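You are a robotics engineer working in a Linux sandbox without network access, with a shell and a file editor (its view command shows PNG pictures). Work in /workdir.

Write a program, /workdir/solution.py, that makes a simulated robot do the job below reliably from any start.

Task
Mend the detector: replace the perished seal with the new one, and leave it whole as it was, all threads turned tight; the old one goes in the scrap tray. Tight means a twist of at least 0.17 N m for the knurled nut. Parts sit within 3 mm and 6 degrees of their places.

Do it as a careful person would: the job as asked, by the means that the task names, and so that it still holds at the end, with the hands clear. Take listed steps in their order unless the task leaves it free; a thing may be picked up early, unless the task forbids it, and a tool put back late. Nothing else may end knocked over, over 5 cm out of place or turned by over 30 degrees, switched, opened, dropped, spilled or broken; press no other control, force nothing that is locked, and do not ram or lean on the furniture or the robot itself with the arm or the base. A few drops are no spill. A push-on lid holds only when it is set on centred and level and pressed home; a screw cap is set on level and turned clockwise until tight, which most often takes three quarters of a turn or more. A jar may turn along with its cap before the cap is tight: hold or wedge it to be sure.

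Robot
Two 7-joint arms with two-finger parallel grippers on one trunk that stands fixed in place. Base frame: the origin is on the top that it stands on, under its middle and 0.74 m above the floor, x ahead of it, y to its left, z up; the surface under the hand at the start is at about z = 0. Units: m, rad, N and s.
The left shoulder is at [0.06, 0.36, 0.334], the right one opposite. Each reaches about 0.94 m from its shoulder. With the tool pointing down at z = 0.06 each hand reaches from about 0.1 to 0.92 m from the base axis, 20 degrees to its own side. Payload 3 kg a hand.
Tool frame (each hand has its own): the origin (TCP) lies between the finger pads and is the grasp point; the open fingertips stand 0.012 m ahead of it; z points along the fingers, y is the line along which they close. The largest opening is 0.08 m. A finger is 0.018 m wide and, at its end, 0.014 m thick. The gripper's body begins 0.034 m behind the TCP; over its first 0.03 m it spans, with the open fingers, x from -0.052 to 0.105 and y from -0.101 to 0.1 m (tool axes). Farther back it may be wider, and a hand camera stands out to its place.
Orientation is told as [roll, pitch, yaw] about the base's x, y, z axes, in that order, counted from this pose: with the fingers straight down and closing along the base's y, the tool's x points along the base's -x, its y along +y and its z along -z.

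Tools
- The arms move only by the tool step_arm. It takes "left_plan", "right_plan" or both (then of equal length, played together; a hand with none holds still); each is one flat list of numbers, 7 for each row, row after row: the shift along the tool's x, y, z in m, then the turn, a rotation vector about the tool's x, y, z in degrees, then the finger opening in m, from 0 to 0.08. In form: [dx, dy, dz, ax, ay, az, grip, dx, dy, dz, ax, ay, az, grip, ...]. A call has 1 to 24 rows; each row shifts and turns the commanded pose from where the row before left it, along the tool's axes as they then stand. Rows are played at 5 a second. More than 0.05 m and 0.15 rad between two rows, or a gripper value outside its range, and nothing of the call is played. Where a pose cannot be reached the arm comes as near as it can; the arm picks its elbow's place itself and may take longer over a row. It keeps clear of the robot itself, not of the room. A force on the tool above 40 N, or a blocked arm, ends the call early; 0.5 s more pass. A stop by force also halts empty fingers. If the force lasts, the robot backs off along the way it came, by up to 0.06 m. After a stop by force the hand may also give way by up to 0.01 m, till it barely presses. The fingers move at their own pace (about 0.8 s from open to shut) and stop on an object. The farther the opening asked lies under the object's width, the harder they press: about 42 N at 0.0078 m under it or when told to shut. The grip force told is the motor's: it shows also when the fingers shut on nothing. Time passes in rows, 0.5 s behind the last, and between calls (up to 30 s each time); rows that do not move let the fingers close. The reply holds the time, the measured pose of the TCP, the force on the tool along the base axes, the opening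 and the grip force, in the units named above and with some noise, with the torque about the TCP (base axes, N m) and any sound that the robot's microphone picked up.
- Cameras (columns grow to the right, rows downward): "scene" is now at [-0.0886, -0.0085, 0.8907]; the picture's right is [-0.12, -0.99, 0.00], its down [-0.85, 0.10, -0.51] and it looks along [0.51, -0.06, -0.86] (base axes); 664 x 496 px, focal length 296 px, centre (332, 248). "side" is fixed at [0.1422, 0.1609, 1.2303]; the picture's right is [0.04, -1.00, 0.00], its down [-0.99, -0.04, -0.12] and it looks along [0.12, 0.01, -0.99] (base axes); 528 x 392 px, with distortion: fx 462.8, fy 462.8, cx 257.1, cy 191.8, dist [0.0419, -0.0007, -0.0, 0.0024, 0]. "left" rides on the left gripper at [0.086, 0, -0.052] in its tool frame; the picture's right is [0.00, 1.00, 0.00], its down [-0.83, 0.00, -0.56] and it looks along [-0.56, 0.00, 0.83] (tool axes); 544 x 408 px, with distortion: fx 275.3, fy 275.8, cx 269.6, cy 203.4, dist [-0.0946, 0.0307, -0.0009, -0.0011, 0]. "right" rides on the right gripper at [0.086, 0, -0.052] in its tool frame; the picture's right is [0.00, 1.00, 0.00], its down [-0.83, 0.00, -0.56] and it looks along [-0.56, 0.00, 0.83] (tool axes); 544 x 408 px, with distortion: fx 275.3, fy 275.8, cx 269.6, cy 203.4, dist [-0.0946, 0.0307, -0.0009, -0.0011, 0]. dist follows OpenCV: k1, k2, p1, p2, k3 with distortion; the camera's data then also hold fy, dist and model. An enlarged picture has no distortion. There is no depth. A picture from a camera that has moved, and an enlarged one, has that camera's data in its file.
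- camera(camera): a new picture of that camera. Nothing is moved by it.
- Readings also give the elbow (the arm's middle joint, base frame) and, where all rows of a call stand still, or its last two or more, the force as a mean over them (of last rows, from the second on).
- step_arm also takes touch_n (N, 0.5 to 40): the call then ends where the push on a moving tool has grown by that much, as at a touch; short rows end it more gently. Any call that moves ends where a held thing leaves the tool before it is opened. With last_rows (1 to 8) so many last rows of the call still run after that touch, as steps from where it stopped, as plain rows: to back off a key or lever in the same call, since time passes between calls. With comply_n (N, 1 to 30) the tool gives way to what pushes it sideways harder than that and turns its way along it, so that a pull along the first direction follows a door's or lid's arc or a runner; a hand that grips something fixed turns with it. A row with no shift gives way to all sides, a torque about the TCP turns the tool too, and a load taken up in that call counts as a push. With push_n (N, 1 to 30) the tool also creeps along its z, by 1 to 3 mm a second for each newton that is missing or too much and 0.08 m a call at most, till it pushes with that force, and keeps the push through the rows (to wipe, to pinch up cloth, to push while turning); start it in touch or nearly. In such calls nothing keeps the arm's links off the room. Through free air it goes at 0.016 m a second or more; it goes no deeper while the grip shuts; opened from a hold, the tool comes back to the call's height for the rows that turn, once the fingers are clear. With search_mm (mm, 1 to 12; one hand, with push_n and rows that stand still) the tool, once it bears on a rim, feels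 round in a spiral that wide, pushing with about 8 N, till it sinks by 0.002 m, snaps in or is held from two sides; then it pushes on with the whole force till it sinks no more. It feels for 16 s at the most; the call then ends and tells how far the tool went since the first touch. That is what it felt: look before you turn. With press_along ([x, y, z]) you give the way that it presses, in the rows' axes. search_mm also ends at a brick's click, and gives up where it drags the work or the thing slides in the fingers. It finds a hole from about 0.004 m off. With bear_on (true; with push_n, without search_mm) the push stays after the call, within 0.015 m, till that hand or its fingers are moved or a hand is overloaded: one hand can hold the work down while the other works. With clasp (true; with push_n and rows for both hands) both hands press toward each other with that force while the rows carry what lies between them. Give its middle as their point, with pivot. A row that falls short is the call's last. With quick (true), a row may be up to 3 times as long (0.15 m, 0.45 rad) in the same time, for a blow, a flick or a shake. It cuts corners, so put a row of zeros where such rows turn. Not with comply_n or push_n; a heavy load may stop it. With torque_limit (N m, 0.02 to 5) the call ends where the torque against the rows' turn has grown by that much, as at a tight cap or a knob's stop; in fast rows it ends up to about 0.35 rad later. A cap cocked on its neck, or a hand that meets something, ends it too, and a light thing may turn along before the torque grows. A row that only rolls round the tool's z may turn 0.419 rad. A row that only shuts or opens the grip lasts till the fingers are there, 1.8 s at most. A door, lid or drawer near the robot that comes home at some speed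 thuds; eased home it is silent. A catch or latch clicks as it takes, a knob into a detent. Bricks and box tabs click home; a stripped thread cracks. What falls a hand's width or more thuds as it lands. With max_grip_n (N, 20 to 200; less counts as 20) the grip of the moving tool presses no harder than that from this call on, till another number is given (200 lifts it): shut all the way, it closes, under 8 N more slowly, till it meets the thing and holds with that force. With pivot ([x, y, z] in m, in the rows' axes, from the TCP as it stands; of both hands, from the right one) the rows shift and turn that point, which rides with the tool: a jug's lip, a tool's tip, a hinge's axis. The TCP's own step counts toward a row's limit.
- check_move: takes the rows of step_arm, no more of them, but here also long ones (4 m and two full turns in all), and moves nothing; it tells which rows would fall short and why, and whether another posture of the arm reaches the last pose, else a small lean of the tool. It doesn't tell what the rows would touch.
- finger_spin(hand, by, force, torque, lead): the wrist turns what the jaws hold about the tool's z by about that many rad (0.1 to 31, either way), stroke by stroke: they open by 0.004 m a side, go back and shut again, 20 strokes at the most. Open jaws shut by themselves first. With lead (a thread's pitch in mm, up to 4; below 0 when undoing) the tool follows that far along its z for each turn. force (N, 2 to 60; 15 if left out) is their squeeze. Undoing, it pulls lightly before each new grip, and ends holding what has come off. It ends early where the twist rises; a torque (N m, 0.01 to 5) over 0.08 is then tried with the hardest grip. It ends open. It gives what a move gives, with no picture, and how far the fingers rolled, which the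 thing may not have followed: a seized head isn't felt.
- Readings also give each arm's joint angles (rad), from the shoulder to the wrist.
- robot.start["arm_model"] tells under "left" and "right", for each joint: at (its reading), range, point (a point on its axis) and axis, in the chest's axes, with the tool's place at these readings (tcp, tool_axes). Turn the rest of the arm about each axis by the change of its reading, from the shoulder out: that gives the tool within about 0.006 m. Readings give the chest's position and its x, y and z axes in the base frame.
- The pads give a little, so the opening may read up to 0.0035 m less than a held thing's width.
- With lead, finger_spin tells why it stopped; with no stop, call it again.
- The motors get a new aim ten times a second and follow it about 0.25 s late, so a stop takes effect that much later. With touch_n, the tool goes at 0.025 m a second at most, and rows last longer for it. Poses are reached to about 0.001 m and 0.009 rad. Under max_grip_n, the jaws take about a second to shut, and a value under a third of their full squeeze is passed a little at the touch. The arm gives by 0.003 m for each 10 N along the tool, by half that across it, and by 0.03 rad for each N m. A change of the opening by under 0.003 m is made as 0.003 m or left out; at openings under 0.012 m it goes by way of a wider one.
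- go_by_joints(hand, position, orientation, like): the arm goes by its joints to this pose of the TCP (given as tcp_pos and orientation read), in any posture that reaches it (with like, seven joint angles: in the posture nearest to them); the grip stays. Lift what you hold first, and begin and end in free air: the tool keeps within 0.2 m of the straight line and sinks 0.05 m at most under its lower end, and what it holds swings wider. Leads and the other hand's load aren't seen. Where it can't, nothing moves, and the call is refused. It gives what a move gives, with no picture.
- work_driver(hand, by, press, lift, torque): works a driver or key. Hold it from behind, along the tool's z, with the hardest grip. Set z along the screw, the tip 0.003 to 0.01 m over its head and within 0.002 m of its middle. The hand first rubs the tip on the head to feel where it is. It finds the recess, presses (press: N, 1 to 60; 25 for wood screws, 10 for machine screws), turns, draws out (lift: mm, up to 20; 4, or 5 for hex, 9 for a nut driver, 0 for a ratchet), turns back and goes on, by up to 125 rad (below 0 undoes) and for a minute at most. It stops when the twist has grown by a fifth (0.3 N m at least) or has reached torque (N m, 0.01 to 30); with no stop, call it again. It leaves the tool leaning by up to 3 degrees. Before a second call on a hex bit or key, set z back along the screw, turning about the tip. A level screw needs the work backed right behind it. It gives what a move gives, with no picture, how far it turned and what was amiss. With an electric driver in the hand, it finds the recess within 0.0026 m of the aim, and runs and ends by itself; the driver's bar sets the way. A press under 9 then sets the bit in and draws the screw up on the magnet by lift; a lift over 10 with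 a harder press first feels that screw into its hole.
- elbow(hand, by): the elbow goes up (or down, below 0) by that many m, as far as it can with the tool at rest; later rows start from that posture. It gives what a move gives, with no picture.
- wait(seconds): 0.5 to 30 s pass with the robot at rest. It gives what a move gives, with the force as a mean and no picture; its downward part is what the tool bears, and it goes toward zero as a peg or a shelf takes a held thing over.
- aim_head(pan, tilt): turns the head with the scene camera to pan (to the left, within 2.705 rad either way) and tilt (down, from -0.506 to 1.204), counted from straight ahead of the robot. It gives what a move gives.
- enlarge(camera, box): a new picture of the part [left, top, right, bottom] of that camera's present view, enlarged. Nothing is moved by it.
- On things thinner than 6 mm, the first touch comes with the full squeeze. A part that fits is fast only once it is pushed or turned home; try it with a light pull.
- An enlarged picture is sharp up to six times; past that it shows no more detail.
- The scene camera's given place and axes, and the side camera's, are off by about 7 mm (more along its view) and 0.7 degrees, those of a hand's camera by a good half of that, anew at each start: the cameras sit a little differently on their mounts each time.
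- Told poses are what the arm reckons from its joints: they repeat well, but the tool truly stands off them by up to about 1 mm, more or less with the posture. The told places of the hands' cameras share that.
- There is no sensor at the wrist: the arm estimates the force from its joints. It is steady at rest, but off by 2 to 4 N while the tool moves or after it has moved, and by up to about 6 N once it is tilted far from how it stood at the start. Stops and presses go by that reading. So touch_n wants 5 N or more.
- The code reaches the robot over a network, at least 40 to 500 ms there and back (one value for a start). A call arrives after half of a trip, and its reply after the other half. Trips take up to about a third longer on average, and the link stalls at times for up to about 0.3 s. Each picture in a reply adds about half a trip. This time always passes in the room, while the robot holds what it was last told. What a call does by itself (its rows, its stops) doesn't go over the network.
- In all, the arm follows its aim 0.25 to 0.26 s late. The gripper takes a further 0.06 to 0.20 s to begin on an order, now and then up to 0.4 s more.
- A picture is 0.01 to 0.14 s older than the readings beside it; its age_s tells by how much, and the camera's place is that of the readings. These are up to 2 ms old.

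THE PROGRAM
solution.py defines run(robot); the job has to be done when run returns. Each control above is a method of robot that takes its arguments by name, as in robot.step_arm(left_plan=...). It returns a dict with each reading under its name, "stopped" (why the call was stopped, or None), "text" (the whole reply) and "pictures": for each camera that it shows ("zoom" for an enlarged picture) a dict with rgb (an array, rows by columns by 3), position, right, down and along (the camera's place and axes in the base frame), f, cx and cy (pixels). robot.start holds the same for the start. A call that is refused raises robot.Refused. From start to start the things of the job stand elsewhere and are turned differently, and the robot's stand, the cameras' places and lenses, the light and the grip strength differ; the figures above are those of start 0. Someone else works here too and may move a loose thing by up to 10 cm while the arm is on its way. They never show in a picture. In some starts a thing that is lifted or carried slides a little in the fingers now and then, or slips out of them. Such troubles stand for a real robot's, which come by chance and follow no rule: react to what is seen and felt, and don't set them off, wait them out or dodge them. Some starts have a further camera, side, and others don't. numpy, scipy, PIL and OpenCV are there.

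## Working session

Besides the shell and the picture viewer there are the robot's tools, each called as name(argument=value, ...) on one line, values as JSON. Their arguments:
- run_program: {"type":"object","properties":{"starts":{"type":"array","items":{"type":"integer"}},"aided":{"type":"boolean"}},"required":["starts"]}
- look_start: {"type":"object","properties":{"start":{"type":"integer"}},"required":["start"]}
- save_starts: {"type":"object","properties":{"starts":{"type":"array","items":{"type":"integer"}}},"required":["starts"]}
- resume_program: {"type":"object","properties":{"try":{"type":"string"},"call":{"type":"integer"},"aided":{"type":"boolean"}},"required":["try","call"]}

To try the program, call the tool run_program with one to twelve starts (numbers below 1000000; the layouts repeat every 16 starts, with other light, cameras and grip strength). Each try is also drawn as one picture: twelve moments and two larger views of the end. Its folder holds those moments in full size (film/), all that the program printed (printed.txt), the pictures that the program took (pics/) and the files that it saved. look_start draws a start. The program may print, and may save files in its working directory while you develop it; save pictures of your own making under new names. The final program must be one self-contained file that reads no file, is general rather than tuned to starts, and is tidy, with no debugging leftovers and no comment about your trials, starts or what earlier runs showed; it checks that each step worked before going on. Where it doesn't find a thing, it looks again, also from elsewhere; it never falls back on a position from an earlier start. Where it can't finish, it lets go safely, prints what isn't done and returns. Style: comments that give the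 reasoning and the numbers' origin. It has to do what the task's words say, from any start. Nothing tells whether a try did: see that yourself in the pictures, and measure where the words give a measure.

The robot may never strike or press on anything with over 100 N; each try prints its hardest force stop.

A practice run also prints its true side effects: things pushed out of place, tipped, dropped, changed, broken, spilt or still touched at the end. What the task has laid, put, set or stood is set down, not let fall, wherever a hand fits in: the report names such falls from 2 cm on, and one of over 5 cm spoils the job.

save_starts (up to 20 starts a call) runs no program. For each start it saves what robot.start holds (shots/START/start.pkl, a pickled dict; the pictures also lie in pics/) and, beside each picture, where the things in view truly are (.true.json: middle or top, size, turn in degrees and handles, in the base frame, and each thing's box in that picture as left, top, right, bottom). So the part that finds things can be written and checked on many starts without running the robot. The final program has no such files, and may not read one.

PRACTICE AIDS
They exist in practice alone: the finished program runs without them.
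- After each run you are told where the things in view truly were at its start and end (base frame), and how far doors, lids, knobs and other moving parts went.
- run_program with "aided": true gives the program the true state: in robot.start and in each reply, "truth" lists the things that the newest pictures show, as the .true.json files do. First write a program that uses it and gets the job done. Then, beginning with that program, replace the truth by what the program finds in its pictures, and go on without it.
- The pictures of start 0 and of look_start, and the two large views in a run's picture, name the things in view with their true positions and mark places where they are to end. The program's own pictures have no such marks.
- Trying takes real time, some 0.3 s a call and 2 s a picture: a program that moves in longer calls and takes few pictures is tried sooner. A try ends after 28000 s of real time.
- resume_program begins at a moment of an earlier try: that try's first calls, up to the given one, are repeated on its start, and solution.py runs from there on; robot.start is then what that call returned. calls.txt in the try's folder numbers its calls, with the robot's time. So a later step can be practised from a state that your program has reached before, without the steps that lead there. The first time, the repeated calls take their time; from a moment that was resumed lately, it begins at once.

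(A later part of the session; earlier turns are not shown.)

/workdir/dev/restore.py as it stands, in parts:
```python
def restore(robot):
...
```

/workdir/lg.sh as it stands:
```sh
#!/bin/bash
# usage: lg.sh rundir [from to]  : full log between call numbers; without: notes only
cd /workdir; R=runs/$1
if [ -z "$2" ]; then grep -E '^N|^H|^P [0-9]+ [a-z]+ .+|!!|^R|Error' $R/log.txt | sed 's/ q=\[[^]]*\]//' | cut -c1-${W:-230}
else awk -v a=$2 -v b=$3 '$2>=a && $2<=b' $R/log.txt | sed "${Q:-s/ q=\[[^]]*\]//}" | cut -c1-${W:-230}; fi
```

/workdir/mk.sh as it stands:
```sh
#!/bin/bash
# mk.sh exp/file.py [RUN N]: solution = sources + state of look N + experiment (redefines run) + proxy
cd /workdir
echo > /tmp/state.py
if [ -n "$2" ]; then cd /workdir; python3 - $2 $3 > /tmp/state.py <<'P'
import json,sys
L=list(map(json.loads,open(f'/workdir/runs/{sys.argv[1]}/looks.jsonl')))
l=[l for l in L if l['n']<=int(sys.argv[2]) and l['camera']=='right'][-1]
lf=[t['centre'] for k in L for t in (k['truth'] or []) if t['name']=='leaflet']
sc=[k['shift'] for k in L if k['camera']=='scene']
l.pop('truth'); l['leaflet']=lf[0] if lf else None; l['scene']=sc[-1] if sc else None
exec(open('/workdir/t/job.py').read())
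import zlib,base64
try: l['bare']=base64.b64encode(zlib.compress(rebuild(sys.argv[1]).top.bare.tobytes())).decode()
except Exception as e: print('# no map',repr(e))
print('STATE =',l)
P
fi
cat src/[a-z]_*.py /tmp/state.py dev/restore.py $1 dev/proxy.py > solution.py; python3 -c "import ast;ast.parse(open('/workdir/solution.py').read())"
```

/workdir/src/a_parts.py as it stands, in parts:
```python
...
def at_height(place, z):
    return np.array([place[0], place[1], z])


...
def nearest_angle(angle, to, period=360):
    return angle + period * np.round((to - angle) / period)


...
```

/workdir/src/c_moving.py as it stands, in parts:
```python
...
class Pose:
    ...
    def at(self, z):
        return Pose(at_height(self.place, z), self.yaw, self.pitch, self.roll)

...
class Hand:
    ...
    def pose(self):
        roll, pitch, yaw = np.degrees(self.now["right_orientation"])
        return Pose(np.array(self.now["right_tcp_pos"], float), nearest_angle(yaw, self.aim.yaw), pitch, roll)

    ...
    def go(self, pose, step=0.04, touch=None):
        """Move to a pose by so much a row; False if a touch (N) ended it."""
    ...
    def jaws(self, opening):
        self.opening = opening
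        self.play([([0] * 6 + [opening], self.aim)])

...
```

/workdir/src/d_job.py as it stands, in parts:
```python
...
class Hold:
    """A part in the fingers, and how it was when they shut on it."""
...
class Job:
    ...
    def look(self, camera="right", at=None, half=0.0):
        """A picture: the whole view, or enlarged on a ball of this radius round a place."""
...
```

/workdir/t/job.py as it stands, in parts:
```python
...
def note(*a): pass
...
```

```bash
cd /workdir; echo; ./lg.sh 049_start46 | sed -n '/STEP first nut snug/,$p' | W=400 cut -c1-330 | head -40; echo; ./lg.sh 049_start38 | grep -v worth | sed -n '/STEP perished/,$p' | cut -c1-250 | head -50
```

```text
N 337 t=689.5 STEP first nut snug
N 343 t=703.8 snug 0
N 346 t=714.4 snug 0.13
N 346 t=714.4 STEP second nut snug
N 353 t=729.4 snug -0.05
N 356 t=740.1 snug 0.15
N 356 t=740.1 STEP second nut tight
m 357 t=741.2 2 [186.0 231.4 200.0] [0.0 -0.1 35.0] F[-0.7 0.5 -1.5] Mz=0.01 w=33.5 gf=0.1   !! ['right hand out of reach, approached as far as the arm can: row 2 (row 2: the arm would meet the other arm; short by 0.015 m and 0.0 
N 357 t=741.2 TROUBLE a pose was out of reach
P 358 right gasket[185 190 135] nut[185 149 163]
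m 359 t=742.3 3 [185.9 231.6 200.8] [0.0 -0.1 35.0] F[-1.3 0.8 -0.4] Mz=0.14 w=33.5 gf=0.2 {'touch_n': 15}  !! ['right hand out of reach, approached as far as the arm can: row 1 (row 1: the arm would meet the other arm; short by 0
N 359 t=742.3 STEP second nut tight
m 360 t=743.1 1 [185.9 231.6 200.8] [0.0 -0.1 35.0] F[-1.3 0.8 -0.5] Mz=0.13 w=33.5 gf=0.1   !! ['right hand out of reach, approached as far as the arm can: row 1 (row 1: the arm would meet the other arm; short by 0.014 m and 0.0 
N 360 t=743.1 TROUBLE a pose was out of reach
m 362 t=744.2 3 [185.9 231.7 200.8] [0.0 -0.1 35.0] F[-1.3 0.8 -0.5] Mz=0.13 w=33.5 gf=0.0 {'touch_n': 15}  !! ['right hand out of reach, approached as far as the arm can: row 1 (row 1: the arm would meet the other arm; short by 0
N 362 t=744.2 STEP second nut tight
m 363 t=745.0 1 [185.9 231.6 200.8] [0.0 -0.1 35.0] F[-1.3 0.8 -0.4] Mz=0.13 w=33.5 gf=0.1   !! ['right hand out of reach, approached as far as the arm can: row 1 (row 1: the arm would meet the other arm; short by 0.014 m and 0.0 
N 363 t=745.0 TROUBLE a pose was out of reach
m 365 t=746.1 3 [185.9 231.7 200.8] [0.0 -0.1 35.0] F[-1.3 0.8 -0.5] Mz=0.13 w=33.5 gf=0.1 {'touch_n': 15}  !! ['right hand out of reach, approached as far as the arm can: row 1 (row 1: the arm would meet the other arm; short by 0
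N 365 t=746.1 STEP second nut tight
m 366 t=747.0 1 [185.9 231.6 200.8] [0.0 -0.1 35.0] F[-1.3 0.8 -0.4] Mz=0.13 w=33.5 gf=0.1   !! ['right hand out of reach, approached as far as the arm can: row 1 (row 1: the arm would meet the other arm; short by 0.014 m and 0.0 
N 366 t=747.0 TROUBLE a pose was out of reach
m 368 t=748.1 3 [185.9 231.6 200.8] [0.0 -0.1 35.0] F[-1.4 0.8 -0.4] Mz=0.13 w=33.5 gf=0.1 {'touch_n': 15}  !! ['right hand out of reach, approached as far as the arm can: row 1 (row 1: the arm would meet the other arm; short by 0
N 368 t=748.1 STEP second nut tight
m 369 t=749.0 1 [185.9 231.7 200.8] [0.0 -0.1 35.0] F[-1.4 0.8 -0.4] Mz=0.14 w=33.5 gf=0.0   !! ['right hand out of reach, approached as far as the arm can: row 1 (row 1: the arm would meet the other arm; short by 0.014 m and 0.0 
N 369 t=749.0 TROUBLE a pose was out of reach
m 371 t=750.1 3 [185.9 231.6 200.8] [0.0 -0.1 35.0] F[-1.4 0.8 -0.4] Mz=0.13 w=33.5 gf=0.1 {'touch_n': 15}  !! ['right hand out of reach, approached as far as the arm can: row 1 (row 1: the arm would meet the other arm; short by 0
m 372 t=750.9 6 [185.9 231.6 200.8] [0.0 -0.1 35.0] F[-1.4 0.8 -0.4] Mz=0.13 w=33.5 gf=0.1 {'touch_n': 15}  !! ['right hand out of reach, approached as far as the arm can: row 1 (row 1: the arm would meet the other arm; short by 0

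N 153 t=315.8 STEP perished seal into the scrap tray
N 160 t=321.8 sideways [0.3272 0.1316 0.0552] 232.1
m 168 t=343.0 20 [327.3 131.7 119.7] [-0.2 74.1 -128.2] F[3.1 1.3 -1.2] Mz=-0.07 w=35.8 gf=0.1 {'touch_n': 15} !! stopped in row 15 (right hand): the held thing left the tool; the commanded pose is now the measured one 
N 168 t=343.0 TROUBLE a part has slipped out of the fingers
P 169 right float[335 139 73]t1 old[333 137 74]t18
H 169 perished seal [-41.8 1.3 11.4] tilt 18 w 35.8
N 173 t=354.6 STEP perished seal into the scrap tray
P 176 right float[334 140 73] old[332 140 61]t24
N 176 t=358.5 sits perished seal [-0.6845  7.2043  0.    ] 0 0.415 0.5705
N 186 t=373.3 pluck 0.0358
N 195 t=386.6 sideways [0.3272 0.1316 0.0552] 232.1
m 204 t=407.3 21 [328.0 131.3 116.7] [1.2 73.9 -126.8] F[2.5 -0.7 -1.6] Mz=0.04 w=35.8 gf=0.1 {'touch_n': 15} !! stopped in row 15 (right hand): the held thing left the tool; the commanded pose is now the measured one 
N 204 t=407.3 TROUBLE a part has slipped out of the fingers
P 205 right float[335 139 73] old[330 145 89]t56
H 205 perished seal [-23.2 -7.0 10.7] tilt 56 w 35.8
N 209 t=419.1 STEP perished seal into the scrap tray
P 212 right old[330 145 88]t57
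N 212 t=423.0 sits perished seal [-1.6576  7.2385  0.    ] 0 0.291 0.3812
N 221 t=436.8 pluck 0.0358
N 230 t=450.1 sideways [0.3272 0.1316 0.0552] 232.1
N 239 t=468.8 TROUBLE the perished seal is no longer on its seat
P 240 right float[334 140 73] old[332 145 87]t47
N 244 t=482.7 STEP perished seal into the scrap tray
N 250 t=488.6 tray [ 0.394 -0.196  0.   ] (([ 0.3991 -0.1958  0.    ] 67.95 1))
N 251 t=488.6 in tray ()
N 258 t=494.8 search perished seal (([0.6991 0.1377 0.    ] 0.40010428))
N 283 t=502.1 close perished seal [0.6991 0.1377 0.    ] ()
N 290 t=510.6 search perished seal ()
P 293 right tray[398 -196 11]y-112
N 296 t=517.3 search perished seal ()
N 302 t=524.0 search perished seal ()
N 309 t=531.9 search perished seal ()
N 315 t=538.6 search perished seal ()
N 321 t=545.5 search perished seal ()
N 327 t=552.2 search perished seal ()
N 333 t=558.5 search perished seal ()
N 339 t=565.2 search perished seal ()
N 345 t=571.3 search perished seal ()
N 351 t=578.2 search perished seal ()
N 351 t=578.2 TROUBLE the perished seal is not to be found
N 354 t=582.2 STEP perished seal into the scrap tray
P 358 right tray[398 -196 11]y-112
N 360 t=588.0 tray [ 0.3991 -0.1958  0.    ] (([ 0.3989 -0.1957  0.    ] 67.87 1))
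N 361 t=588.0 in tray ()
N 368 t=594.5 search perished seal ()
N 375 t=601.9 search perished seal ()
P 378 right tray[398 -196 11]y-112
N 381 t=608.7 search perished seal ()
N 387 t=615.4 search perished seal ()
N 394 t=623.2 search perished seal ()
```

```bash
cd /workdir && ./lg.sh 049_start38 160 170 | grep -v worth; n=$(grep -m1 -E '^N [0-9]+ \S+ sideways' runs/049_start13/log.txt | awk '{print $2}'); ./lg.sh 049_start13 $n $((n+50)) | grep -v worth | cut -c1-180
```

```text
m 160 t=321.8 1 [327.1 132.0 224.8] [-0.1 -0.1 162.1] F[0.8 -0.5 0.4] Mz=0.11 w=67.8 gf=0.1   
N 160 t=321.8 sideways [0.3272 0.1316 0.0552] 232.1
m 161 t=326.2 19 [327.2 132.0 224.4] [-0.8 74.1 -128.6] F[2.0 -1.0 0.0] Mz=0.04 w=67.8 gf=0.1   
m 162 t=327.2 2 [326.8 132.3 194.7] [-0.5 74.0 -128.5] F[2.1 0.0 0.6] Mz=0.08 w=67.8 gf=0.1   
m 163 t=328.1 1 [327.2 131.7 194.6] [-0.7 74.0 -128.7] F[2.2 0.7 -0.5] Mz=0.00 w=67.8 gf=0.2   
m 164 t=333.4 24 [328.2 131.5 74.6] [1.0 73.9 -126.7] F[1.6 -0.2 0.2] Mz=0.08 w=67.8 gf=0.1 {'touch_n': 7}  
m 165 t=336.0 10 [327.4 131.8 55.0] [1.0 73.9 -126.7] F[0.8 -1.0 0.7] Mz=0.09 w=67.8 gf=0.1 {'touch_n': 7}  
m 166 t=337.2 1 [326.9 131.7 55.1] [0.9 73.9 -127.3] F[-0.2 -0.2 0.5] Mz=0.05 w=51.5 gf=35.9   
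m 167 t=339.5 9 [327.4 130.6 90.2] [0.2 74.1 -127.8] F[1.8 0.3 -1.7] Mz=-0.07 w=51.5 gf=36.3 {'touch_n': 15}  
m 168 t=343.0 20 [327.3 131.7 119.7] [-0.2 74.1 -128.2] F[3.1 1.3 -1.2] Mz=-0.07 w=35.8 gf=0.1 {'touch_n': 15} !! stopped in row 15 (right hand): the held thing left the tool; the commanded pose is now the measured one 
N 168 t=343.0 TROUBLE a part has slipped out of the fingers
P 169 right float[335 139 73]t1 old[333 137 74]t18
H 169 perished seal [-41.8 1.3 11.4] tilt 18 w 35.8
m 170 t=344.1 1 [327.5 131.5 119.7] [0.0 74.1 -128.1] F[3.2 1.2 -1.2] Mz=-0.05 w=67.8 gf=0.0   
m 168 t=342.6 1 [267.2 86.1 224.8] [0.1 -0.3 110.0] F[0.3 -1.5 0.5] Mz=0.12 w=68.0 gf=0.1   
N 168 t=342.6 sideways [0.2673 0.0863 0.0552] 82.7
m 169 t=345.9 13 [267.0 86.2 225.0] [-0.7 74.0 82.0] F[-0.5 -0.4 -2.9] Mz=0.06 w=68.0 gf=0.0   
m 170 t=347.2 3 [267.1 86.3 194.4] [-0.3 74.2 82.4] F[-1.6 0.0 -3.5] Mz=0.16 w=68.0 gf=0.1   
m 171 t=352.7 24 [267.8 85.8 74.7] [-0.3 74.2 82.4] F[-1.9 -0.3 -2.5] Mz=0.35 w=68.0 gf=0.0 {'touch_n': 7}  
m 172 t=355.4 10 [267.3 85.5 55.0] [-0.4 74.1 82.3] F[-0.9 0.3 -1.3] Mz=0.20 w=68.0 gf=0.3 {'touch_n': 7}  
m 173 t=356.4 1 [266.9 86.4 55.0] [-0.2 74.1 82.5] F[-1.7 2.3 -1.5] Mz=0.14 w=51.2 gf=42.1   
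m 174 t=358.9 9 [267.4 85.7 90.2] [-0.4 74.1 82.3] F[-2.1 0.5 -2.2] Mz=0.31 w=51.2 gf=42.0 {'touch_n': 15}  
m 175 t=362.2 20 [267.6 86.2 116.8] [-0.5 74.1 82.2] F[-2.1 -0.2 -2.3] Mz=0.27 w=33.9 gf=3.8 {'touch_n': 15} !! stopped in row 14 (right hand): the held thing left the tool; the co
m 176 t=364.2 7 [267.5 85.9 130.2] [-0.4 74.1 82.2] F[-2.0 0.1 -2.8] Mz=0.35 w=33.9 gf=0.0 {'touch_n': 15}  
N 176 t=364.2 TROUBLE the perished seal has slipped
P 177 right old[267 76 60]t22
H 177 perished seal [-64.8 -0.6 20.3] tilt 22 w 33.9
m 178 t=365.9 1 [267.5 85.9 129.9] [-0.4 74.1 82.2] F[-1.9 0.4 -2.9] Mz=0.33 w=68.0 gf=0.2   
m 179 t=369.9 17 [267.2 85.6 214.7] [-0.4 74.1 82.3] F[-1.5 -0.1 -3.4] Mz=0.18 w=68.0 gf=0.1 {'touch_n': 15}  
m 180 t=371.6 4 [267.6 85.4 360.3] [-0.4 74.0 82.3] F[-1.9 -0.2 -2.2] Mz=0.22 w=68.0 gf=0.2   
m 181 t=374.6 go_by_joints [350.2 -50.4 359.6] [0.0 0.0 91.9] F[0.3 0.3 -2.0] Mz=0.00 w=68.0 gf=0.1   
N 181 t=374.6 STEP perished seal into the scrap tray
m 182 t=376.5 6 [264.8 75.0 360.6] [-0.1 -0.1 44.8] F[-0.7 -0.8 -0.7] Mz=-0.10 w=68.0 gf=0.0   
m 183 t=378.3 5 [265.6 73.8 214.3] [-0.1 -0.1 44.7] F[-0.2 0.1 -0.3] Mz=0.05 w=68.0 gf=0.1   
P 184 right 
N 184 t=378.3 sits perished seal [4.7294 3.8201 0.    ] 0 0.3715 0.6221
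c 185 right hand would fall short: row 6 (row 6: joint 2, 5 at its end (1 is at the shoulder); short by 0.148 m and 0.0 rad; another posture of th
m 187 t=380.7 5 [266.5 74.9 214.3] [0.3 0.2 82.8] F[0.2 -0.7 -1.0] Mz=0.13 w=68.0 gf=0.0   
m 188 t=381.8 2 [265.7 74.7 194.8] [0.3 0.2 82.5] F[0.2 -1.1 -1.4] Mz=0.10 w=68.0 gf=0.1   
m 189 t=384.9 12 [265.9 74.2 134.4] [0.3 0.2 82.6] F[-0.2 -0.3 -0.4] Mz=0.07 w=68.0 gf=0.0 {'touch_n': 7}  
m 190 t=388.6 15 [266.0 74.6 91.7] [-0.2 0.2 82.6] F[0.1 0.0 -1.4] Mz=0.09 w=68.0 gf=0.1 {'touch_n': 7}  
m 191 t=389.5 1 [266.0 74.7 92.0] [-0.2 0.1 82.5] F[0.2 0.0 -1.2] Mz=0.08 w=68.0 gf=0.1   
m 192 t=390.8 1 [266.0 74.7 92.0] [-0.2 0.1 82.5] F[0.1 -0.2 -1.3] Mz=0.09 w=36.0 gf=0.0   
N 192 t=390.8 pluck 0.036
m 193 t=395.2 19 [265.8 74.1 130.4] [-0.2 0.1 82.5] F[0.7 -0.5 -2.1] Mz=-0.08 w=36.0 gf=0.0   
m 194 t=397.8 9 [265.8 73.7 215.0] [0.1 0.1 82.9] F[-0.7 -0.2 -1.7] Mz=-0.08 w=36.0 gf=0.0   
c 195 right hand would fall short: row 6 (row 6: joint 2, 5 at its end (1 is at the shoulder); short by 0.148 m and 0.0 rad; another posture of th
m 197 t=399.1 1 [265.4 73.7 225.7] [0.1 0.1 82.9] F[-0.3 -1.1 -2.2] Mz=-0.06 w=36.0 gf=0.0   
m 198 t=400.6 4 [267.4 86.3 225.0] [0.0 -0.3 110.5] F[-1.1 -0.8 -1.6] Mz=-0.03 w=36.0 gf=0.0   
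P 199 right 
c 200 right hand would fall short: row 6 (row 6: joint 2, 5 at its end (1 is at the shoulder); short by 0.148 m and 0.0 rad; another posture of th
m 202 t=402.9 1 [267.3 86.2 224.9] [0.0 -0.3 110.3] F[-1.1 -0.9 -1.7] Mz=-0.02 w=68.0 gf=0.0   
N 202 t=402.9 sideways [0.2673 0.0863 0.0552] 82.7
m 203 t=406.2 13 [267.4 85.6 225.2] [-0.3 74.2 82.3] F[-1.0 0.7 -2.1] Mz=0.06 w=68.0 gf=0.1   
m 204 t=407.5 3 [267.3 85.8 194.5] [0.0 74.3 82.5] F[-1.4 0.5 -1.7] Mz=0.27 w=68.0 gf=0.1   
m 205 t=413.0 24 [267.9 86.4 75.0] [0.0 74.2 82.5] F[-0.3 0.4 -2.4] Mz=0.17 w=68.0 gf=0.1 {'touch_n': 7}  
m 206 t=415.1 7 [267.1 86.1 62.3] [0.0 74.2 82.6] F[-0.4 0.0 -2.3] Mz=0.18 w=68.0 gf=0.0 {'touch_n': 7}  
m 207 t=416.1 1 [268.1 86.2 62.7] [-0.3 73.9 82.3] F[1.9 0.5 -1.6] Mz=0.17 w=53.6 gf=42.2   
m 208 t=418.2 7 [266.8 85.8 89.7] [0.2 73.9 82.8] F[-1.6 0.4 -4.3] Mz=0.25 w=53.6 gf=42.0 {'touch_n': 15}  
m 209 t=423.1 21 [267.4 86.1 129.7] [0.2 73.9 82.8] F[-0.7 0.9 -3.4] Mz=0.24 w=37.0 gf=3.9 {'touch_n': 15}  
m 210 t=425.8 10 [267.7 85.7 225.0] [0.3 73.9 82.9] F[-1.2 -0.6 -2.2] Mz=0.06 w=37.0 gf=3.8   
m 212 t=428.9 11 [145.3 -84.2 225.2] [0.3 44.8 30.1] F[-0.9 -0.2 -1.3] Mz=0.10 w=36.8 gf=3.4   
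P 213 right old[140 -87 215]t14
H 213 perished seal [-2.9 0.2 3.0] tilt 14 w 36.8
m 214 t=430.9 4 [145.1 -84.2 129.5] [0.1 45.3 30.1] F[-1.2 -0.6 -0.4] Mz=0.18 w=36.8 gf=3.5   
P 215 right old[140 -87 120]t14
H 215 perished seal [-2.7 0.1 2.3] tilt 14 w 36.8
N 215 t=430.9 tray [ 0.138 -0.088  0.   ] (([ 0.139  -0.0868  0.    ] 32.17 0.906))
m 217 t=432.4 1 [145.9 -82.6 130.1] [0.1 45.1 32.5] F[-0.8 -0.5 -0.3] Mz=0.05 w=36.8 gf=4.3   
m 218 t=434.0 4 [146.1 -83.1 60.7] [0.1 45.2 32.4] F[-1.1 -0.3 -0.2] Mz=0.20 w=37.0 gf=3.7   
```

```bash
cd /workdir && Q='s/xxx//' W=330 ./lg.sh 049_start46 296 358 | grep -E '^m|STEP' | cut -c1-200; grep -E '^m (357|4|3|5) ' runs/049_start46/log.txt
```

```text
m 296 t=559.8 24 [185.7 230.8 175.7] [0.1 0.1 145.4] F[0.5 -0.2 -0.9] Mz=-0.17 w=32.8 gf=0.0    q=[0.52 0.56 0.91 1.98 -0.58 0.88 -0.80]
m 297 t=566.9 24 [186.5 231.0 174.6] [0.0 0.0 144.9] F[0.3 1.3 -1.9] Mz=0.07 w=33.2 gf=0.2    q=[0.53 0.56 0.89 1.98 -0.56 0.87 -0.80]
m 298 t=574.5 24 [186.3 231.0 174.0] [-0.1 0.2 145.2] F[-0.2 0.5 -0.4] Mz=0.04 w=33.2 gf=0.0    q=[0.53 0.56 0.89 1.98 -0.57 0.87 -0.80]
m 299 t=581.8 24 [185.6 230.8 173.5] [0.0 0.5 145.3] F[0.4 -1.3 -1.1] Mz=-0.06 w=33.1 gf=0.0    q=[0.53 0.56 0.90 1.98 -0.58 0.88 -0.79]
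m 300 t=589.8 24 [185.5 230.9 172.9] [-0.2 0.4 145.3] F[-0.6 0.7 -1.2] Mz=-0.01 w=33.5 gf=0.1    q=[0.54 0.56 0.89 1.98 -0.58 0.87 -0.80]
m 301 t=593.3 12 [185.7 231.1 172.6] [-0.2 0.2 145.5] F[-0.9 0.7 -1.4] Mz=-0.10 w=33.0 gf=0.0    q=[0.54 0.56 0.89 1.98 -0.57 0.87 -0.81]
m 302 t=594.6 2 [186.1 230.8 215.0] [-0.2 0.1 145.4] F[0.3 0.4 -0.8] Mz=-0.06 w=33.0 gf=0.0    q=[0.49 0.48 0.95 1.97 -0.50 0.93 -0.85]
N 303 t=594.6 STEP first nut on
m 305 t=595.9 1 [185.5 230.7 224.9] [-0.2 0.1 145.4] F[-1.2 0.8 -1.7] Mz=-0.06 w=33.0 gf=0.1    q=[0.48 0.47 0.96 1.96 -0.48 0.95 -0.86]
m 306 t=598.0 7 [187.4 39.0 225.4] [-0.3 -0.1 117.0] F[0.1 1.8 -0.6] Mz=0.03 w=33.0 gf=0.0    q=[0.29 -0.39 0.99 2.61 0.46 0.80 -1.12]
m 308 t=600.3 6 [185.8 39.2 60.8] [0.0 0.3 117.0] F[-0.5 -0.2 -1.1] Mz=0.02 w=33.0 gf=0.0    q=[0.38 0.37 0.74 2.60 -0.77 0.37 -0.22]
m 311 t=602.2 1 [188.6 39.3 61.2] [0.1 -0.1 117.4] F[-0.2 0.9 -0.8] Mz=-0.03 w=42.0 gf=0.1    q=[0.37 0.37 0.74 2.60 -0.77 0.36 -0.24]
m 312 t=603.2 2 [188.8 39.4 36.0] [0.1 0.0 117.4] F[-0.5 0.4 0.2] Mz=0.01 w=42.0 gf=0.0    q=[0.47 0.45 0.62 2.56 -0.89 0.33 -0.14]
m 313 t=604.1 1 [188.7 39.1 35.9] [0.1 -0.1 117.4] F[-0.4 0.2 0.6] Mz=0.06 w=42.0 gf=0.0    q=[0.47 0.45 0.62 2.56 -0.89 0.33 -0.14]
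m 314 t=605.0 1 [187.8 39.2 36.2] [0.1 -0.1 117.4] F[-0.3 0.1 0.9] Mz=-0.07 w=42.0 gf=0.1    q=[0.47 0.45 0.62 2.56 -0.89 0.33 -0.14]
m 315 t=606.4 4 [188.1 39.3 16.4] [0.1 0.0 117.4] F[-1.6 0.8 -0.2] Mz=0.15 w=42.0 gf=0.1 {'touch_n': 7}   q=[0.54 0.51 0.54 2.53 -0.98 0.30 -0.07]
m 316 t=608.1 1 [188.2 39.3 16.5] [0.1 -0.1 117.4] F[-1.7 0.7 -0.1] Mz=0.16 w=24.1 gf=33.9    q=[0.54 0.50 0.54 2.53 -0.98 0.30 -0.07]
m 317 t=610.1 7 [187.9 39.6 51.7] [0.0 -0.1 117.0] F[-0.8 0.0 -2.6] Mz=-0.15 w=24.1 gf=33.7 {'touch_n': 15}   q=[0.41 0.40 0.69 2.58 -0.81 0.35 -0.19]
m 318 t=612.0 5 [186.5 39.8 215.3] [-0.1 -0.2 116.9] F[0.0 0.4 -2.3] Mz=0.06 w=24.1 gf=34.2    q=[0.22 -0.39 1.08 2.61 0.50 0.79 -1.14]
m 319 t=613.5 4 [187.1 148.6 214.9] [-0.1 0.0 145.0] F[-1.4 -0.8 -1.8] Mz=0.02 w=24.1 gf=34.4    q=[0.14 0.24 1.20 2.28 -0.32 0.80 -0.98]
m 321 t=614.7 2 [186.2 148.9 193.4] [-0.2 0.0 144.9] F[0.6 0.5 -0.6] Mz=-0.05 w=24.1 gf=33.9    q=[0.21 0.30 1.12 2.29 -0.40 0.76 -0.92]
m 322 t=615.8 2 [186.1 148.9 184.3] [-0.2 0.0 144.8] F[0.3 0.9 0.5] Mz=0.07 w=24.1 gf=34.1 {'touch_n': 7}   q=[0.24 0.32 1.09 2.29 -0.43 0.74 -0.90]
m 323 t=618.1 11 [186.9 148.4 177.8] [-0.1 0.0 144.8] F[0.2 0.2 0.0] Mz=-0.05 w=24.1 gf=34.1 {'touch_n': 6} TOUCH  q=[0.25 0.34 1.07 2.29 -0.45 0.73 -0.89]
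m 324 t=619.9 6 [185.0 148.4 177.6] [-0.2 0.1 34.7] F[-3.7 1.9 -2.7] Mz=0.01 w=24.1 gf=34.2    q=[0.59 0.22 0.74 2.30 -0.23 0.69 0.89]
m 325 t=621.0 1 [186.1 148.6 177.3] [-0.1 0.1 35.1] F[-0.4 0.7 -0.7] Mz=0.06 w=33.1 gf=0.1    q=[0.58 0.22 0.74 2.30 -0.23 0.69 0.88]
m 326 t=624.4 14 [187.1 149.1 177.9] [0.0 0.1 145.2] F[-1.5 1.2 -1.5] Mz=0.09 w=33.1 gf=0.0    q=[0.27 0.33 1.06 2.29 -0.44 0.74 -0.90]
m 327 t=631.7 24 [187.2 149.2 177.5] [-0.2 0.1 145.5] F[0.4 0.4 -0.9] Mz=0.04 w=32.9 gf=0.0    q=[0.28 0.33 1.04 2.29 -0.43 0.73 -0.91]
m 328 t=640.1 24 [186.9 148.9 176.7] [0.1 -0.1 145.1] F[-0.2 0.2 -1.7] Mz=0.01 w=33.0 gf=0.1    q=[0.29 0.32 1.03 2.29 -0.42 0.73 -0.91]
m 329 t=648.1 24 [187.2 149.2 176.2] [0.2 -0.1 145.5] F[-0.4 0.3 -0.6] Mz=0.01 w=33.5 gf=0.1    q=[0.30 0.32 1.02 2.29 -0.41 0.73 -0.92]
m 330 t=655.2 24 [187.2 149.1 175.6] [0.0 0.2 145.3] F[0.7 0.3 -1.1] Mz=0.03 w=32.8 gf=0.2    q=[0.31 0.32 1.01 2.29 -0.41 0.73 -0.92]
m 331 t=662.5 24 [187.3 149.0 175.1] [0.2 0.2 145.4] F[-1.6 0.7 -0.5] Mz=0.13 w=33.1 gf=0.1    q=[0.32 0.32 1.01 2.29 -0.41 0.73 -0.92]
m 332 t=669.7 24 [186.5 149.1 174.4] [0.1 0.0 145.5] F[-0.3 1.0 -1.9] Mz=0.03 w=33.0 gf=0.1    q=[0.32 0.32 1.00 2.29 -0.41 0.72 -0.93]
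m 333 t=677.0 24 [186.9 149.4 173.9] [0.0 0.3 145.2] F[-1.0 1.3 -0.6] Mz=0.00 w=33.1 gf=0.0    q=[0.34 0.31 0.98 2.29 -0.41 0.72 -0.92]
m 334 t=684.5 24 [186.8 148.7 173.5] [-0.1 0.3 145.3] F[-1.5 1.0 -1.6] Mz=0.01 w=33.0 gf=0.0    q=[0.35 0.31 0.98 2.29 -0.40 0.71 -0.93]
m 335 t=688.3 12 [186.7 149.4 173.0] [0.1 0.2 145.3] F[-0.9 0.8 -1.6] Mz=-0.13 w=33.1 gf=0.1    q=[0.35 0.31 0.98 2.29 -0.40 0.72 -0.93]
m 336 t=689.5 2 [187.0 148.9 214.7] [0.1 0.1 144.9] F[-1.9 0.3 -1.5] Mz=-0.15 w=33.1 gf=0.1    q=[0.26 0.19 1.08 2.28 -0.24 0.79 -1.03]
N 337 t=689.5 STEP first nut snug
m 338 t=691.8 7 [186.7 149.5 215.1] [-0.2 0.1 89.7] F[-1.5 1.0 -0.6] Mz=-0.07 w=42.1 gf=0.1    q=[0.40 0.15 0.94 2.28 -0.18 0.78 -0.11]
m 339 t=692.9 2 [185.8 149.0 195.3] [0.2 0.1 90.0] F[-0.3 -0.3 -0.2] Mz=0.06 w=42.1 gf=0.0    q=[0.42 0.21 0.91 2.29 -0.24 0.74 -0.07]
m 340 t=694.6 5 [186.2 149.0 170.9] [0.3 0.2 89.9] F[-1.1 -0.8 0.3] Mz=-0.06 w=42.1 gf=0.0 {'touch_n': 7}   q=[0.46 0.27 0.86 2.29 -0.32 0.70 -0.02]
m 341 t=696.6 7 [186.1 149.4 171.7] [-0.1 0.2 145.2] F[-0.1 0.0 -0.1] Mz=-0.08 w=33.1 gf=0.0    q=[0.31 0.34 1.02 2.29 -0.44 0.72 -0.89]
m 342 t=702.7 23 [186.1 149.2 171.5] [0.0 0.1 34.9] F[0.2 2.0 -0.8] Mz=-0.05 w=23.9 gf=33.8    q=[0.62 0.23 0.70 2.30 -0.23 0.68 0.88]
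m 343 t=703.8 1 [186.1 149.2 171.4] [0.0 0.1 34.9] F[-0.2 0.9 -1.2] Mz=-0.05 w=32.9 gf=0.0    q=[0.62 0.23 0.70 2.30 -0.23 0.68 0.88]
m 344 t=707.2 14 [186.6 149.3 172.0] [0.0 -0.4 145.3] F[-1.2 0.0 -0.7] Mz=-0.01 w=32.9 gf=0.1    q=[0.29 0.34 1.03 2.29 -0.44 0.72 -0.90]
m 345 t=712.8 23 [185.7 148.9 171.6] [-0.1 -0.2 35.1] F[-2.6 0.7 -0.7] Mz=-0.03 w=24.1 gf=33.8    q=[0.62 0.23 0.70 2.30 -0.24 0.68 0.89]
m 346 t=714.4 1 [186.0 148.9 171.6] [-0.1 -0.2 35.0] F[-0.8 0.6 -1.2] Mz=-0.16 w=33.1 gf=0.0    q=[0.62 0.23 0.70 2.30 -0.24 0.68 0.89]
N 346 t=714.4 STEP second nut snug
m 347 t=715.5 2 [185.8 148.3 215.1] [-0.1 -0.2 35.1] F[0.1 1.2 -1.4] Mz=-0.11 w=42.1 gf=0.0    q=[0.59 0.12 0.74 2.29 -0.12 0.77 0.80]
m 348 t=717.5 7 [186.2 230.8 215.2] [0.0 0.0 90.2] F[-1.2 -1.4 -0.6] Mz=-0.06 w=42.1 gf=0.0    q=[0.59 0.43 0.82 1.97 -0.39 0.91 0.05]
m 349 t=718.6 2 [186.6 230.9 194.9] [0.0 0.0 89.8] F[-1.3 0.3 -0.5] Mz=0.00 w=42.1 gf=0.1    q=[0.62 0.46 0.79 1.98 -0.43 0.87 0.07]
m 350 t=720.2 5 [186.3 230.9 171.6] [0.0 0.0 89.8] F[-0.4 0.5 0.7] Mz=0.02 w=42.1 gf=0.1 {'touch_n': 7}   q=[0.64 0.50 0.76 1.99 -0.47 0.83 0.10]
m 351 t=722.3 7 [186.3 231.2 171.8] [-0.2 0.0 144.9] F[-0.1 0.3 -1.0] Mz=-0.01 w=33.1 gf=0.1    q=[0.51 0.58 0.92 1.98 -0.60 0.88 -0.78]
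m 352 t=728.4 23 [186.1 230.9 171.5] [0.0 -0.2 34.9] F[-0.4 1.1 -0.1] Mz=-0.04 w=24.0 gf=33.8    q=[0.80 0.44 0.59 2.00 -0.34 0.80 0.98]
m 353 t=729.4 1 [186.1 230.8 171.4] [0.0 -0.2 34.9] F[-0.7 0.2 -0.7] Mz=0.01 w=33.0 gf=0.1    q=[0.80 0.44 0.59 2.00 -0.34 0.80 0.98]
m 354 t=732.9 14 [186.0 231.1 171.9] [-0.1 0.1 145.2] F[0.1 0.4 -1.3] Mz=-0.05 w=33.0 gf=0.1    q=[0.50 0.58 0.93 1.98 -0.61 0.88 -0.78]
m 355 t=739.0 23 [186.3 231.0 171.7] [0.0 -0.1 35.1] F[0.7 1.1 -1.5] Mz=0.12 w=23.6 gf=34.0    q=[0.81 0.44 0.58 2.00 -0.33 0.80 0.97]
m 356 t=740.1 1 [186.3 231.0 171.6] [0.0 -0.1 35.0] F[0.6 0.7 -1.7] Mz=-0.03 w=33.5 gf=0.1    q=[0.81 0.44 0.58 2.00 -0.33 0.80 0.97]
N 356 t=740.1 STEP second nut tight
m 357 t=741.2 2 [186.0 231.4 200.0] [0.0 -0.1 35.0] F[-0.7 0.5 -1.5] Mz=0.01 w=33.5 gf=0.1   !! ['right hand out of reach, approached as far as the arm can: row 2 (row 2: the arm would meet the other 
m 4 t=5.5 go_by_joints [531.8 681.6 444.5] [-14.6 -3.1 32.1] F[1.2 0.2 -1.7] Mz=-0.13 w=80.0 gf=0.1    q=[0.97 -0.25 -1.52 1.80 0.01 1.30 -0.01]
m 5 t=6.6 aim_head [512.7 82.9 376.6] [0.0 0.1 -0.1] F[0.2 0.0 0.0] Mz=0.03 w=80.0 gf=0.2 {'pan': 0.0, 'tilt': 1.1}   q=[0.67 0.24 0.12 1.64 -0.03 1.26 0.79]
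m 357 t=741.2 2 [186.0 231.4 200.0] [0.0 -0.1 35.0] F[-0.7 0.5 -1.5] Mz=0.01 w=33.5 gf=0.1   !! ['right hand out of reach, approached as far as the arm can: row 2 (row 2: the arm would meet the other arm; short by 0.015 m and 0.0 rad)'] q=[0.79 0.39 0.60 1.99 -0.29 0.85 0.94]
```

View /workdir/runs/049_start46/film.png

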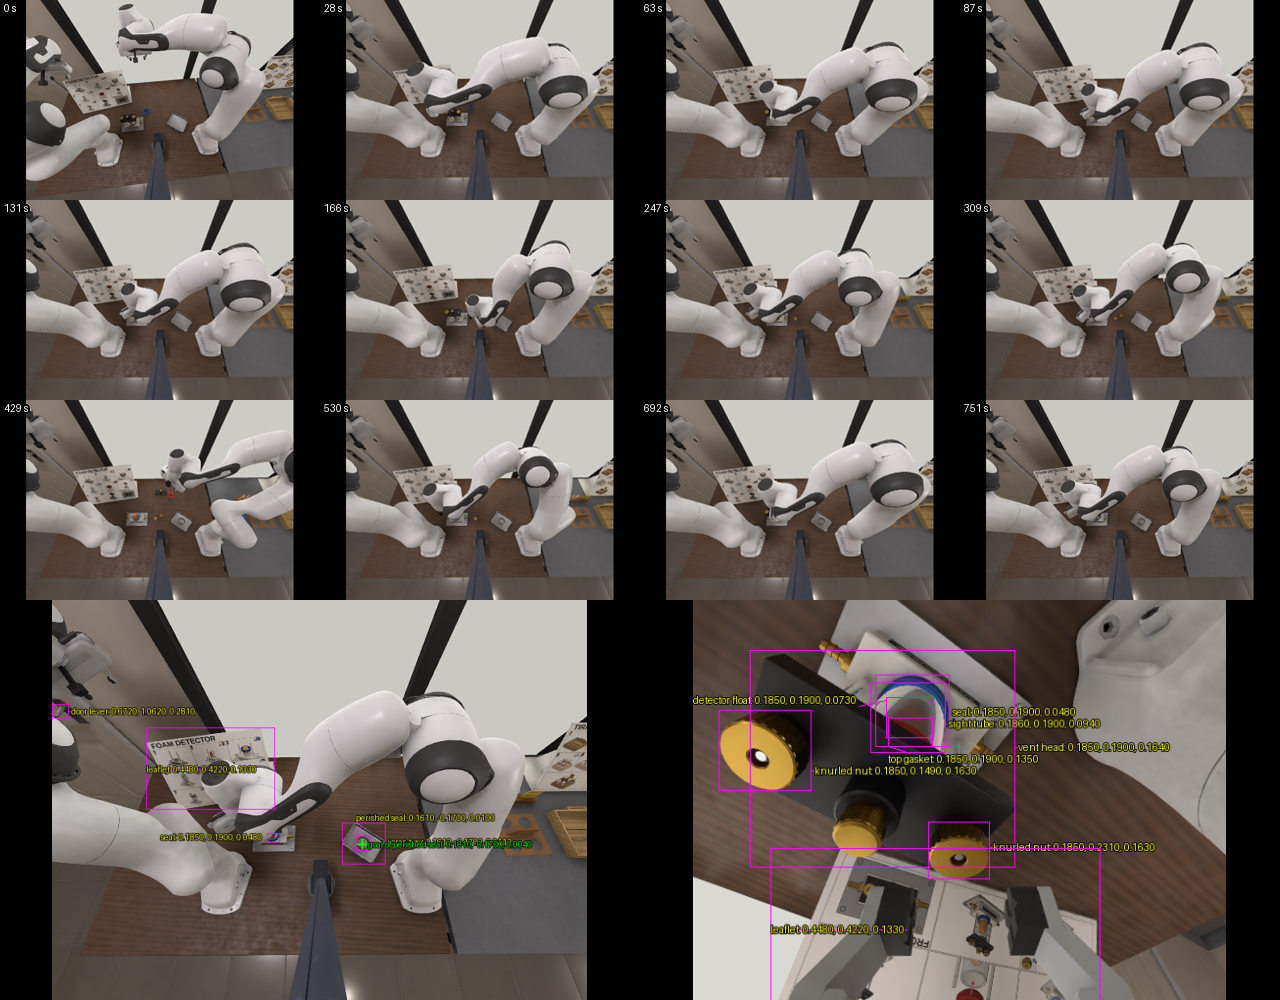

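```bash
cd /workdir && cat > exp/e9.py <<'E'
def run(robot):
    job=restore(robot); hand=job.hand; hand.opening=0.036
    job.hold=Hold(job.old_seal,hand.pose,hand.width)
    g=hand.pose
    for z in [0.056,0.066,0.08,0.09,0.096,0.1,0.103,0.106,0.109,0.112,0.115,0.118,0.122,0.13]:
        try: hand.go(g.at(z),step=0.002)
        except Trouble as t: note("T",t)
        job.look()
E
./mk.sh exp/e9.py 049_start38 159; grep -n "^P\|^H" runs/049_start38/log.txt | sed -n '/ 15[0-9] /p' | cut -c1-100
```

```text
173:P 152 right tube[510 -10 40] gasket[510 -10 82]
183:P 158 right 
```

resume_program(try="049_start38", call=166, aided=true)

```text
start 38: the program ran to its end; ended at 358 s after 31 calls; force stops 0; side effects: none; picture: runs/050_start38/film.png
truly, at the start (base frame, m): detector float middle [0.335, 0.14, 0.073], turned -90.0 degrees; seal middle [0.353, -0.003, 0.006], turned -176.0 degrees; sight tube middle [0.335, 0.14, 0.094], turned -90.0 degrees; vent head middle [0.335, 0.14, 0.164], turned -90.0 degrees; knurled nut middle [0.335, 0.181, 0.163], turned -90.0 degrees; knurled nut middle [0.335, 0.099, 0.163], turned -90.0 degrees; perished seal middle [0.335, 0.14, 0.048], turned -90.0 degrees; scrap tray top [0.398, -0.196, 0.004], turned -112.0 degrees; leaflet middle [0.502, 0.358, 0.133], turned -83.0 degrees; scrap tray middle [0.398, -0.196, 0.011], turned -112.0 degrees
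truly, at the end (base frame, m): detector float middle [0.334, 0.141, 0.073], turned -90.0 degrees; seal middle [0.353, -0.003, 0.006], turned -176.0 degrees; sight tube middle [0.51, -0.01, 0.04], turned -76.0 degrees; top gasket middle [0.51, -0.01, 0.082], turned -76.0 degrees; vent head middle [0.135, 0.19, 0.021], turned -83.0 degrees; knurled nut middle [0.461, 0.04, 0.008], turned 99.0 degrees; knurled nut middle [0.185, 0.09, 0.008], turned 117.0 degrees; perished seal middle [0.332, 0.142, 0.06], turned -91.0 degrees; scrap tray top [0.398, -0.196, 0.004], turned -112.0 degrees; leaflet middle [0.502, 0.358, 0.133], turned -83.0 degrees; scrap tray middle [0.398, -0.196, 0.011], turned -112.0 degrees
```

```bash
cd /workdir && ./lg.sh 050_start38 1 60 | cut -c1-200
```

```text
P 1 right float[335 140 73] seal[353 -3 6] tube[510 -10 40] head[135 190 21]y-83 nut[461 40 8] nut[185 90 8] old[336 140 48]t1 tray[398 -196 4]y-112 tray[398 -196 11]y-112
P 2 scene gasket[510 -10 82]
m 3 t=338.4 wait [326.7 131.6 55.1] [0.9 73.9 -127.3] F[-0.6 -0.3 0.2] Mz=0.06 w=51.5 gf=35.9 {'seconds': 0.5}  
m 4 t=339.2 1 [326.7 131.4 55.5] [1.1 73.8 -127.1] F[-1.7 0.3 0.0] Mz=0.05 w=51.5 gf=35.5   
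P 5 right old[336 140 49]t1
H 5 perished seal [-2.8 2.0 5.3] tilt 1 w 51.5
m 6 t=341.1 6 [326.9 131.3 65.3] [0.1 74.1 -127.9] F[-2.2 0.5 -3.6] Mz=0.04 w=51.5 gf=36.1   
P 7 right old[336 140 58]
H 7 perished seal [-3.6 1.8 5.5] tilt 0 w 51.5
m 8 t=343.4 8 [327.4 130.6 80.8] [0.0 74.2 -128.0] F[2.0 0.5 -2.9] Mz=-0.14 w=51.5 gf=35.7   
P 9 right old[336 139 74]
H 9 perished seal [-3.3 1.6 4.8] tilt 0 w 51.5
m 10 t=345.1 5 [327.1 132.3 89.6] [1.2 73.8 -126.9] F[1.4 -1.4 -0.9] Mz=-0.16 w=51.5 gf=35.8   
P 11 right old[336 141 83]t1
H 11 perished seal [-2.9 1.6 5.2] tilt 1 w 51.5
m 12 t=346.5 4 [327.1 132.4 96.2] [1.1 73.8 -126.9] F[2.3 -0.3 -1.8] Mz=-0.15 w=51.5 gf=36.0   
P 13 right old[336 141 89]t1
H 13 perished seal [-3.5 1.7 5.3] tilt 1 w 51.5
m 14 t=347.6 2 [326.0 132.1 99.6] [1.1 73.8 -126.9] F[3.5 -0.1 -1.8] Mz=-0.09 w=51.5 gf=35.4   
P 15 right old[335 141 93]t1
H 15 perished seal [-2.8 1.6 5.4] tilt 1 w 51.5
m 16 t=348.7 2 [326.5 132.2 103.0] [1.2 73.8 -126.9] F[2.2 0.0 -1.4] Mz=-0.19 w=51.5 gf=35.6   
P 17 right old[335 141 96]t1
H 17 perished seal [-3.3 1.2 5.1] tilt 1 w 51.5
m 18 t=349.8 2 [326.4 132.2 105.7] [1.2 73.8 -126.9] F[2.6 0.8 -1.3] Mz=-0.14 w=51.5 gf=35.5   
P 19 right old[335 141 99]t1
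H 19 perished seal [-3.0 1.3 5.1] tilt 1 w 51.5
m 20 t=350.8 2 [326.7 131.2 109.2] [1.2 73.8 -126.8] F[2.4 0.9 -0.5] Mz=-0.06 w=51.5 gf=36.2   
P 21 right old[335 140 102]t1
H 21 perished seal [-3.6 1.1 5.1] tilt 1 w 51.5
m 22 t=351.9 2 [327.0 131.5 112.5] [1.1 73.8 -127.5] F[0.7 -1.3 -2.1] Mz=-0.09 w=40.0 gf=15.6   
P 23 right old[336 141 104]t1
H 23 perished seal [-4.5 1.1 6.4] tilt 1 w 40.0
m 24 t=353.3 2 [326.5 131.5 114.9] [1.0 73.8 -127.2] F[1.1 -1.4 -0.8] Mz=0.00 w=43.8 gf=33.6  !! stopped in row 2 (right hand): the held thing left the tool; the commanded pose is now the measured one
N 24 t=353.3 T a part has slipped out of the fingers
P 25 right 
H 25 perished seal [-6.8 1.6 7.4] tilt 1 w 43.8
m 26 t=354.5 2 [326.8 131.5 117.9] [1.1 73.8 -127.1] F[1.8 -0.4 -1.0] Mz=-0.05 w=42.6 gf=29.5   
P 27 right 
H 27 perished seal [-9.7 1.3 8.0] tilt 1 w 42.6
m 28 t=355.8 3 [326.8 131.5 121.6] [1.1 73.8 -127.1] F[2.4 -0.3 -0.5] Mz=-0.07 w=34.9 gf=0.0  !! stopped in row 3 (right hand): the held thing left the tool; the commanded pose is now the measured one
N 28 t=355.8 T a part has slipped out of the fingers
P 29 right float[334 141 73] old[332 142 63]t18
H 29 perished seal [-53.1 -2.7 18.9] tilt 18 w 34.9
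m 30 t=357.5 5 [326.7 131.2 129.9] [1.0 73.8 -127.1] F[2.0 -0.4 -0.6] Mz=-0.08 w=34.9 gf=0.0   
P 31 right old[332 142 60]t24
H 31 perished seal [-63.8 -2.8 22.3] tilt 24 w 34.9
```

```bash
cd /workdir && cat > exp/e9.py <<'E'
def run(robot):
    job=restore(robot); hand=job.hand; hand.opening=0.036
    job.hold=Hold(job.old_seal,hand.pose,hand.width)
    g=Pose(np.array([0.3272,0.1316,0.0552]),232.1,74)
    g.yaw=nearest_angle(g.yaw,hand.pose.yaw)
    def truth():
        r=robot.enlarge(camera='right',box=[0,0,544,408])
        t=[t for t in r['truth'] if t['name']=='perished seal']
        return np.array(t[0]['centre']) if t else None
    for k,step in enumerate([0.02,0.04,0.01,0.02,0.04,0.01,0.005,0.002]):
        hand.go(g.at(0.085),step=0.004)
        try: hand.go(g.at(0.165),step=step)
        except Trouble as t: note("T",t)
        job.look(); note("RESULT",step,hand.width,hand.grips)
        if not hand.grips: return
        hand.go(g.at(0.13),step=0.01)
        c=truth(); off=at_height(c-hand.pose.place,0); dz=hand.pose.place[2]-c[2]
        p=Pose(at_height(job.detector.place-off,0.13),g.yaw,74)
        note("back",off*1000,dz*1000)
        try:
            hand.go(p); hand.go(p.at(0.10),step=0.002); 
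            hand.go(g.at(0.0552),step=0.003,touch=10)
        except Trouble as t: note("T",t)
        hand.jaws(0.068); hand.go(g); job.look(); hand.jaws(0.036)
        if hand.width<0.046: return
E
./mk.sh exp/e9.py 049_start38 159
```

```text
(no output)
```

resume_program(try="049_start38", call=166, aided=true)

```text
start 38: the program ran to its end; ended at 342 s after 6 calls; force stops 0; side effects: none; picture: runs/051_start38/film.png
truly, at the start (base frame, m): detector float middle [0.335, 0.14, 0.073], turned -90.0 degrees; seal middle [0.353, -0.003, 0.006], turned -176.0 degrees; sight tube middle [0.335, 0.14, 0.094], turned -90.0 degrees; vent head middle [0.335, 0.14, 0.164], turned -90.0 degrees; knurled nut middle [0.335, 0.181, 0.163], turned -90.0 degrees; knurled nut middle [0.335, 0.099, 0.163], turned -90.0 degrees; perished seal middle [0.335, 0.14, 0.048], turned -90.0 degrees; scrap tray top [0.398, -0.196, 0.004], turned -112.0 degrees; leaflet middle [0.502, 0.358, 0.133], turned -83.0 degrees; scrap tray middle [0.398, -0.196, 0.011], turned -112.0 degrees
truly, at the end (base frame, m): detector float middle [0.335, 0.14, 0.073], turned -90.0 degrees; seal middle [0.353, -0.003, 0.006], turned -176.0 degrees; sight tube middle [0.51, -0.01, 0.04], turned -76.0 degrees; top gasket middle [0.51, -0.01, 0.082], turned -76.0 degrees; vent head middle [0.135, 0.19, 0.021], turned -83.0 degrees; knurled nut middle [0.461, 0.04, 0.008], turned 99.0 degrees; knurled nut middle [0.185, 0.09, 0.008], turned 117.0 degrees; perished seal middle [0.338, 0.142, 0.086], turned -97.0 degrees; scrap tray top [0.398, -0.196, 0.004], turned -112.0 degrees; leaflet middle [0.502, 0.358, 0.133], turned -83.0 degrees; scrap tray middle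 [0.398, -0.196, 0.011], turned -112.0 degrees
```

```bash
cd /workdir && ./lg.sh 051_start38 4 120 | cut -c1-170
```

```text
m 4 t=340.6 8 [328.0 130.7 85.5] [0.0 74.1 -127.9] F[1.9 -0.3 -1.3] Mz=0.07 w=51.5 gf=36.0   
m 5 t=341.9 4 [327.1 131.6 138.5] [-0.8 73.9 -128.7] F[2.0 -0.6 0.4] Mz=0.02 w=35.8 gf=0.0  !! stopped in row 4 (right hand): the held thing left the tool; the commanded 
N 5 t=341.9 T a part has slipped out of the fingers
P 6 right old[338 143 87]t46
H 6 perished seal [-45.1 1.8 20.8] tilt 46 w 35.8
N 6 t=341.9 RESULT 0.02 0.0358 False
```

```bash
cd /workdir && cat > exp/e9.py <<'E'
VAR=[(0.026,0.002),(0.026,0.002),(0.026,0.004),(0.036,0.001),(0.036,0.002)]
def run(robot):
    job=restore(robot); hand=job.hand; hand.opening=0.036
    job.hold=Hold(job.old_seal,hand.pose,hand.width)
    g=Pose(np.array([0.3272,0.1316,0.0552]),232.1,74)
    g.yaw=nearest_angle(g.yaw,hand.pose.yaw)
    def truth():
        r=robot.enlarge(camera='right',box=[0,0,544,408])
        t=[t for t in r['truth'] if t['name']=='perished seal']
        return np.array(t[0]['centre']) if t else None
    for shut,step in VAR:
        hand.opening=shut
        hand.go(g.at(0.10),step=0.004)
        try: hand.go(g.at(0.13),step=step)
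        except Trouble as t: note("T",t)
        job.look(); note("RESULT",shut,step,hand.width,hand.grips)
        if not hand.grips: return
        hand.jaws(0.036)
        c=truth(); off=at_height(c-hand.pose.place,0); dz=hand.pose.place[2]-c[2]
        p=Pose(at_height(job.detector.place-off,0.13),g.yaw,74)
        note("back",off*1000,dz*1000)
        try:
            hand.go(p); hand.go(p.at(0.10),step=0.002); 
            hand.go(p.at(0.058),step=0.003,touch=10)
        except Trouble as t: note("T",t)
        hand.jaws(0.068); hand.go(g); job.look(); hand.jaws(0.036)
        if hand.width<0.046: return
E
./mk.sh exp/e9.py 049_start38 159
```

```text
(no output)
```

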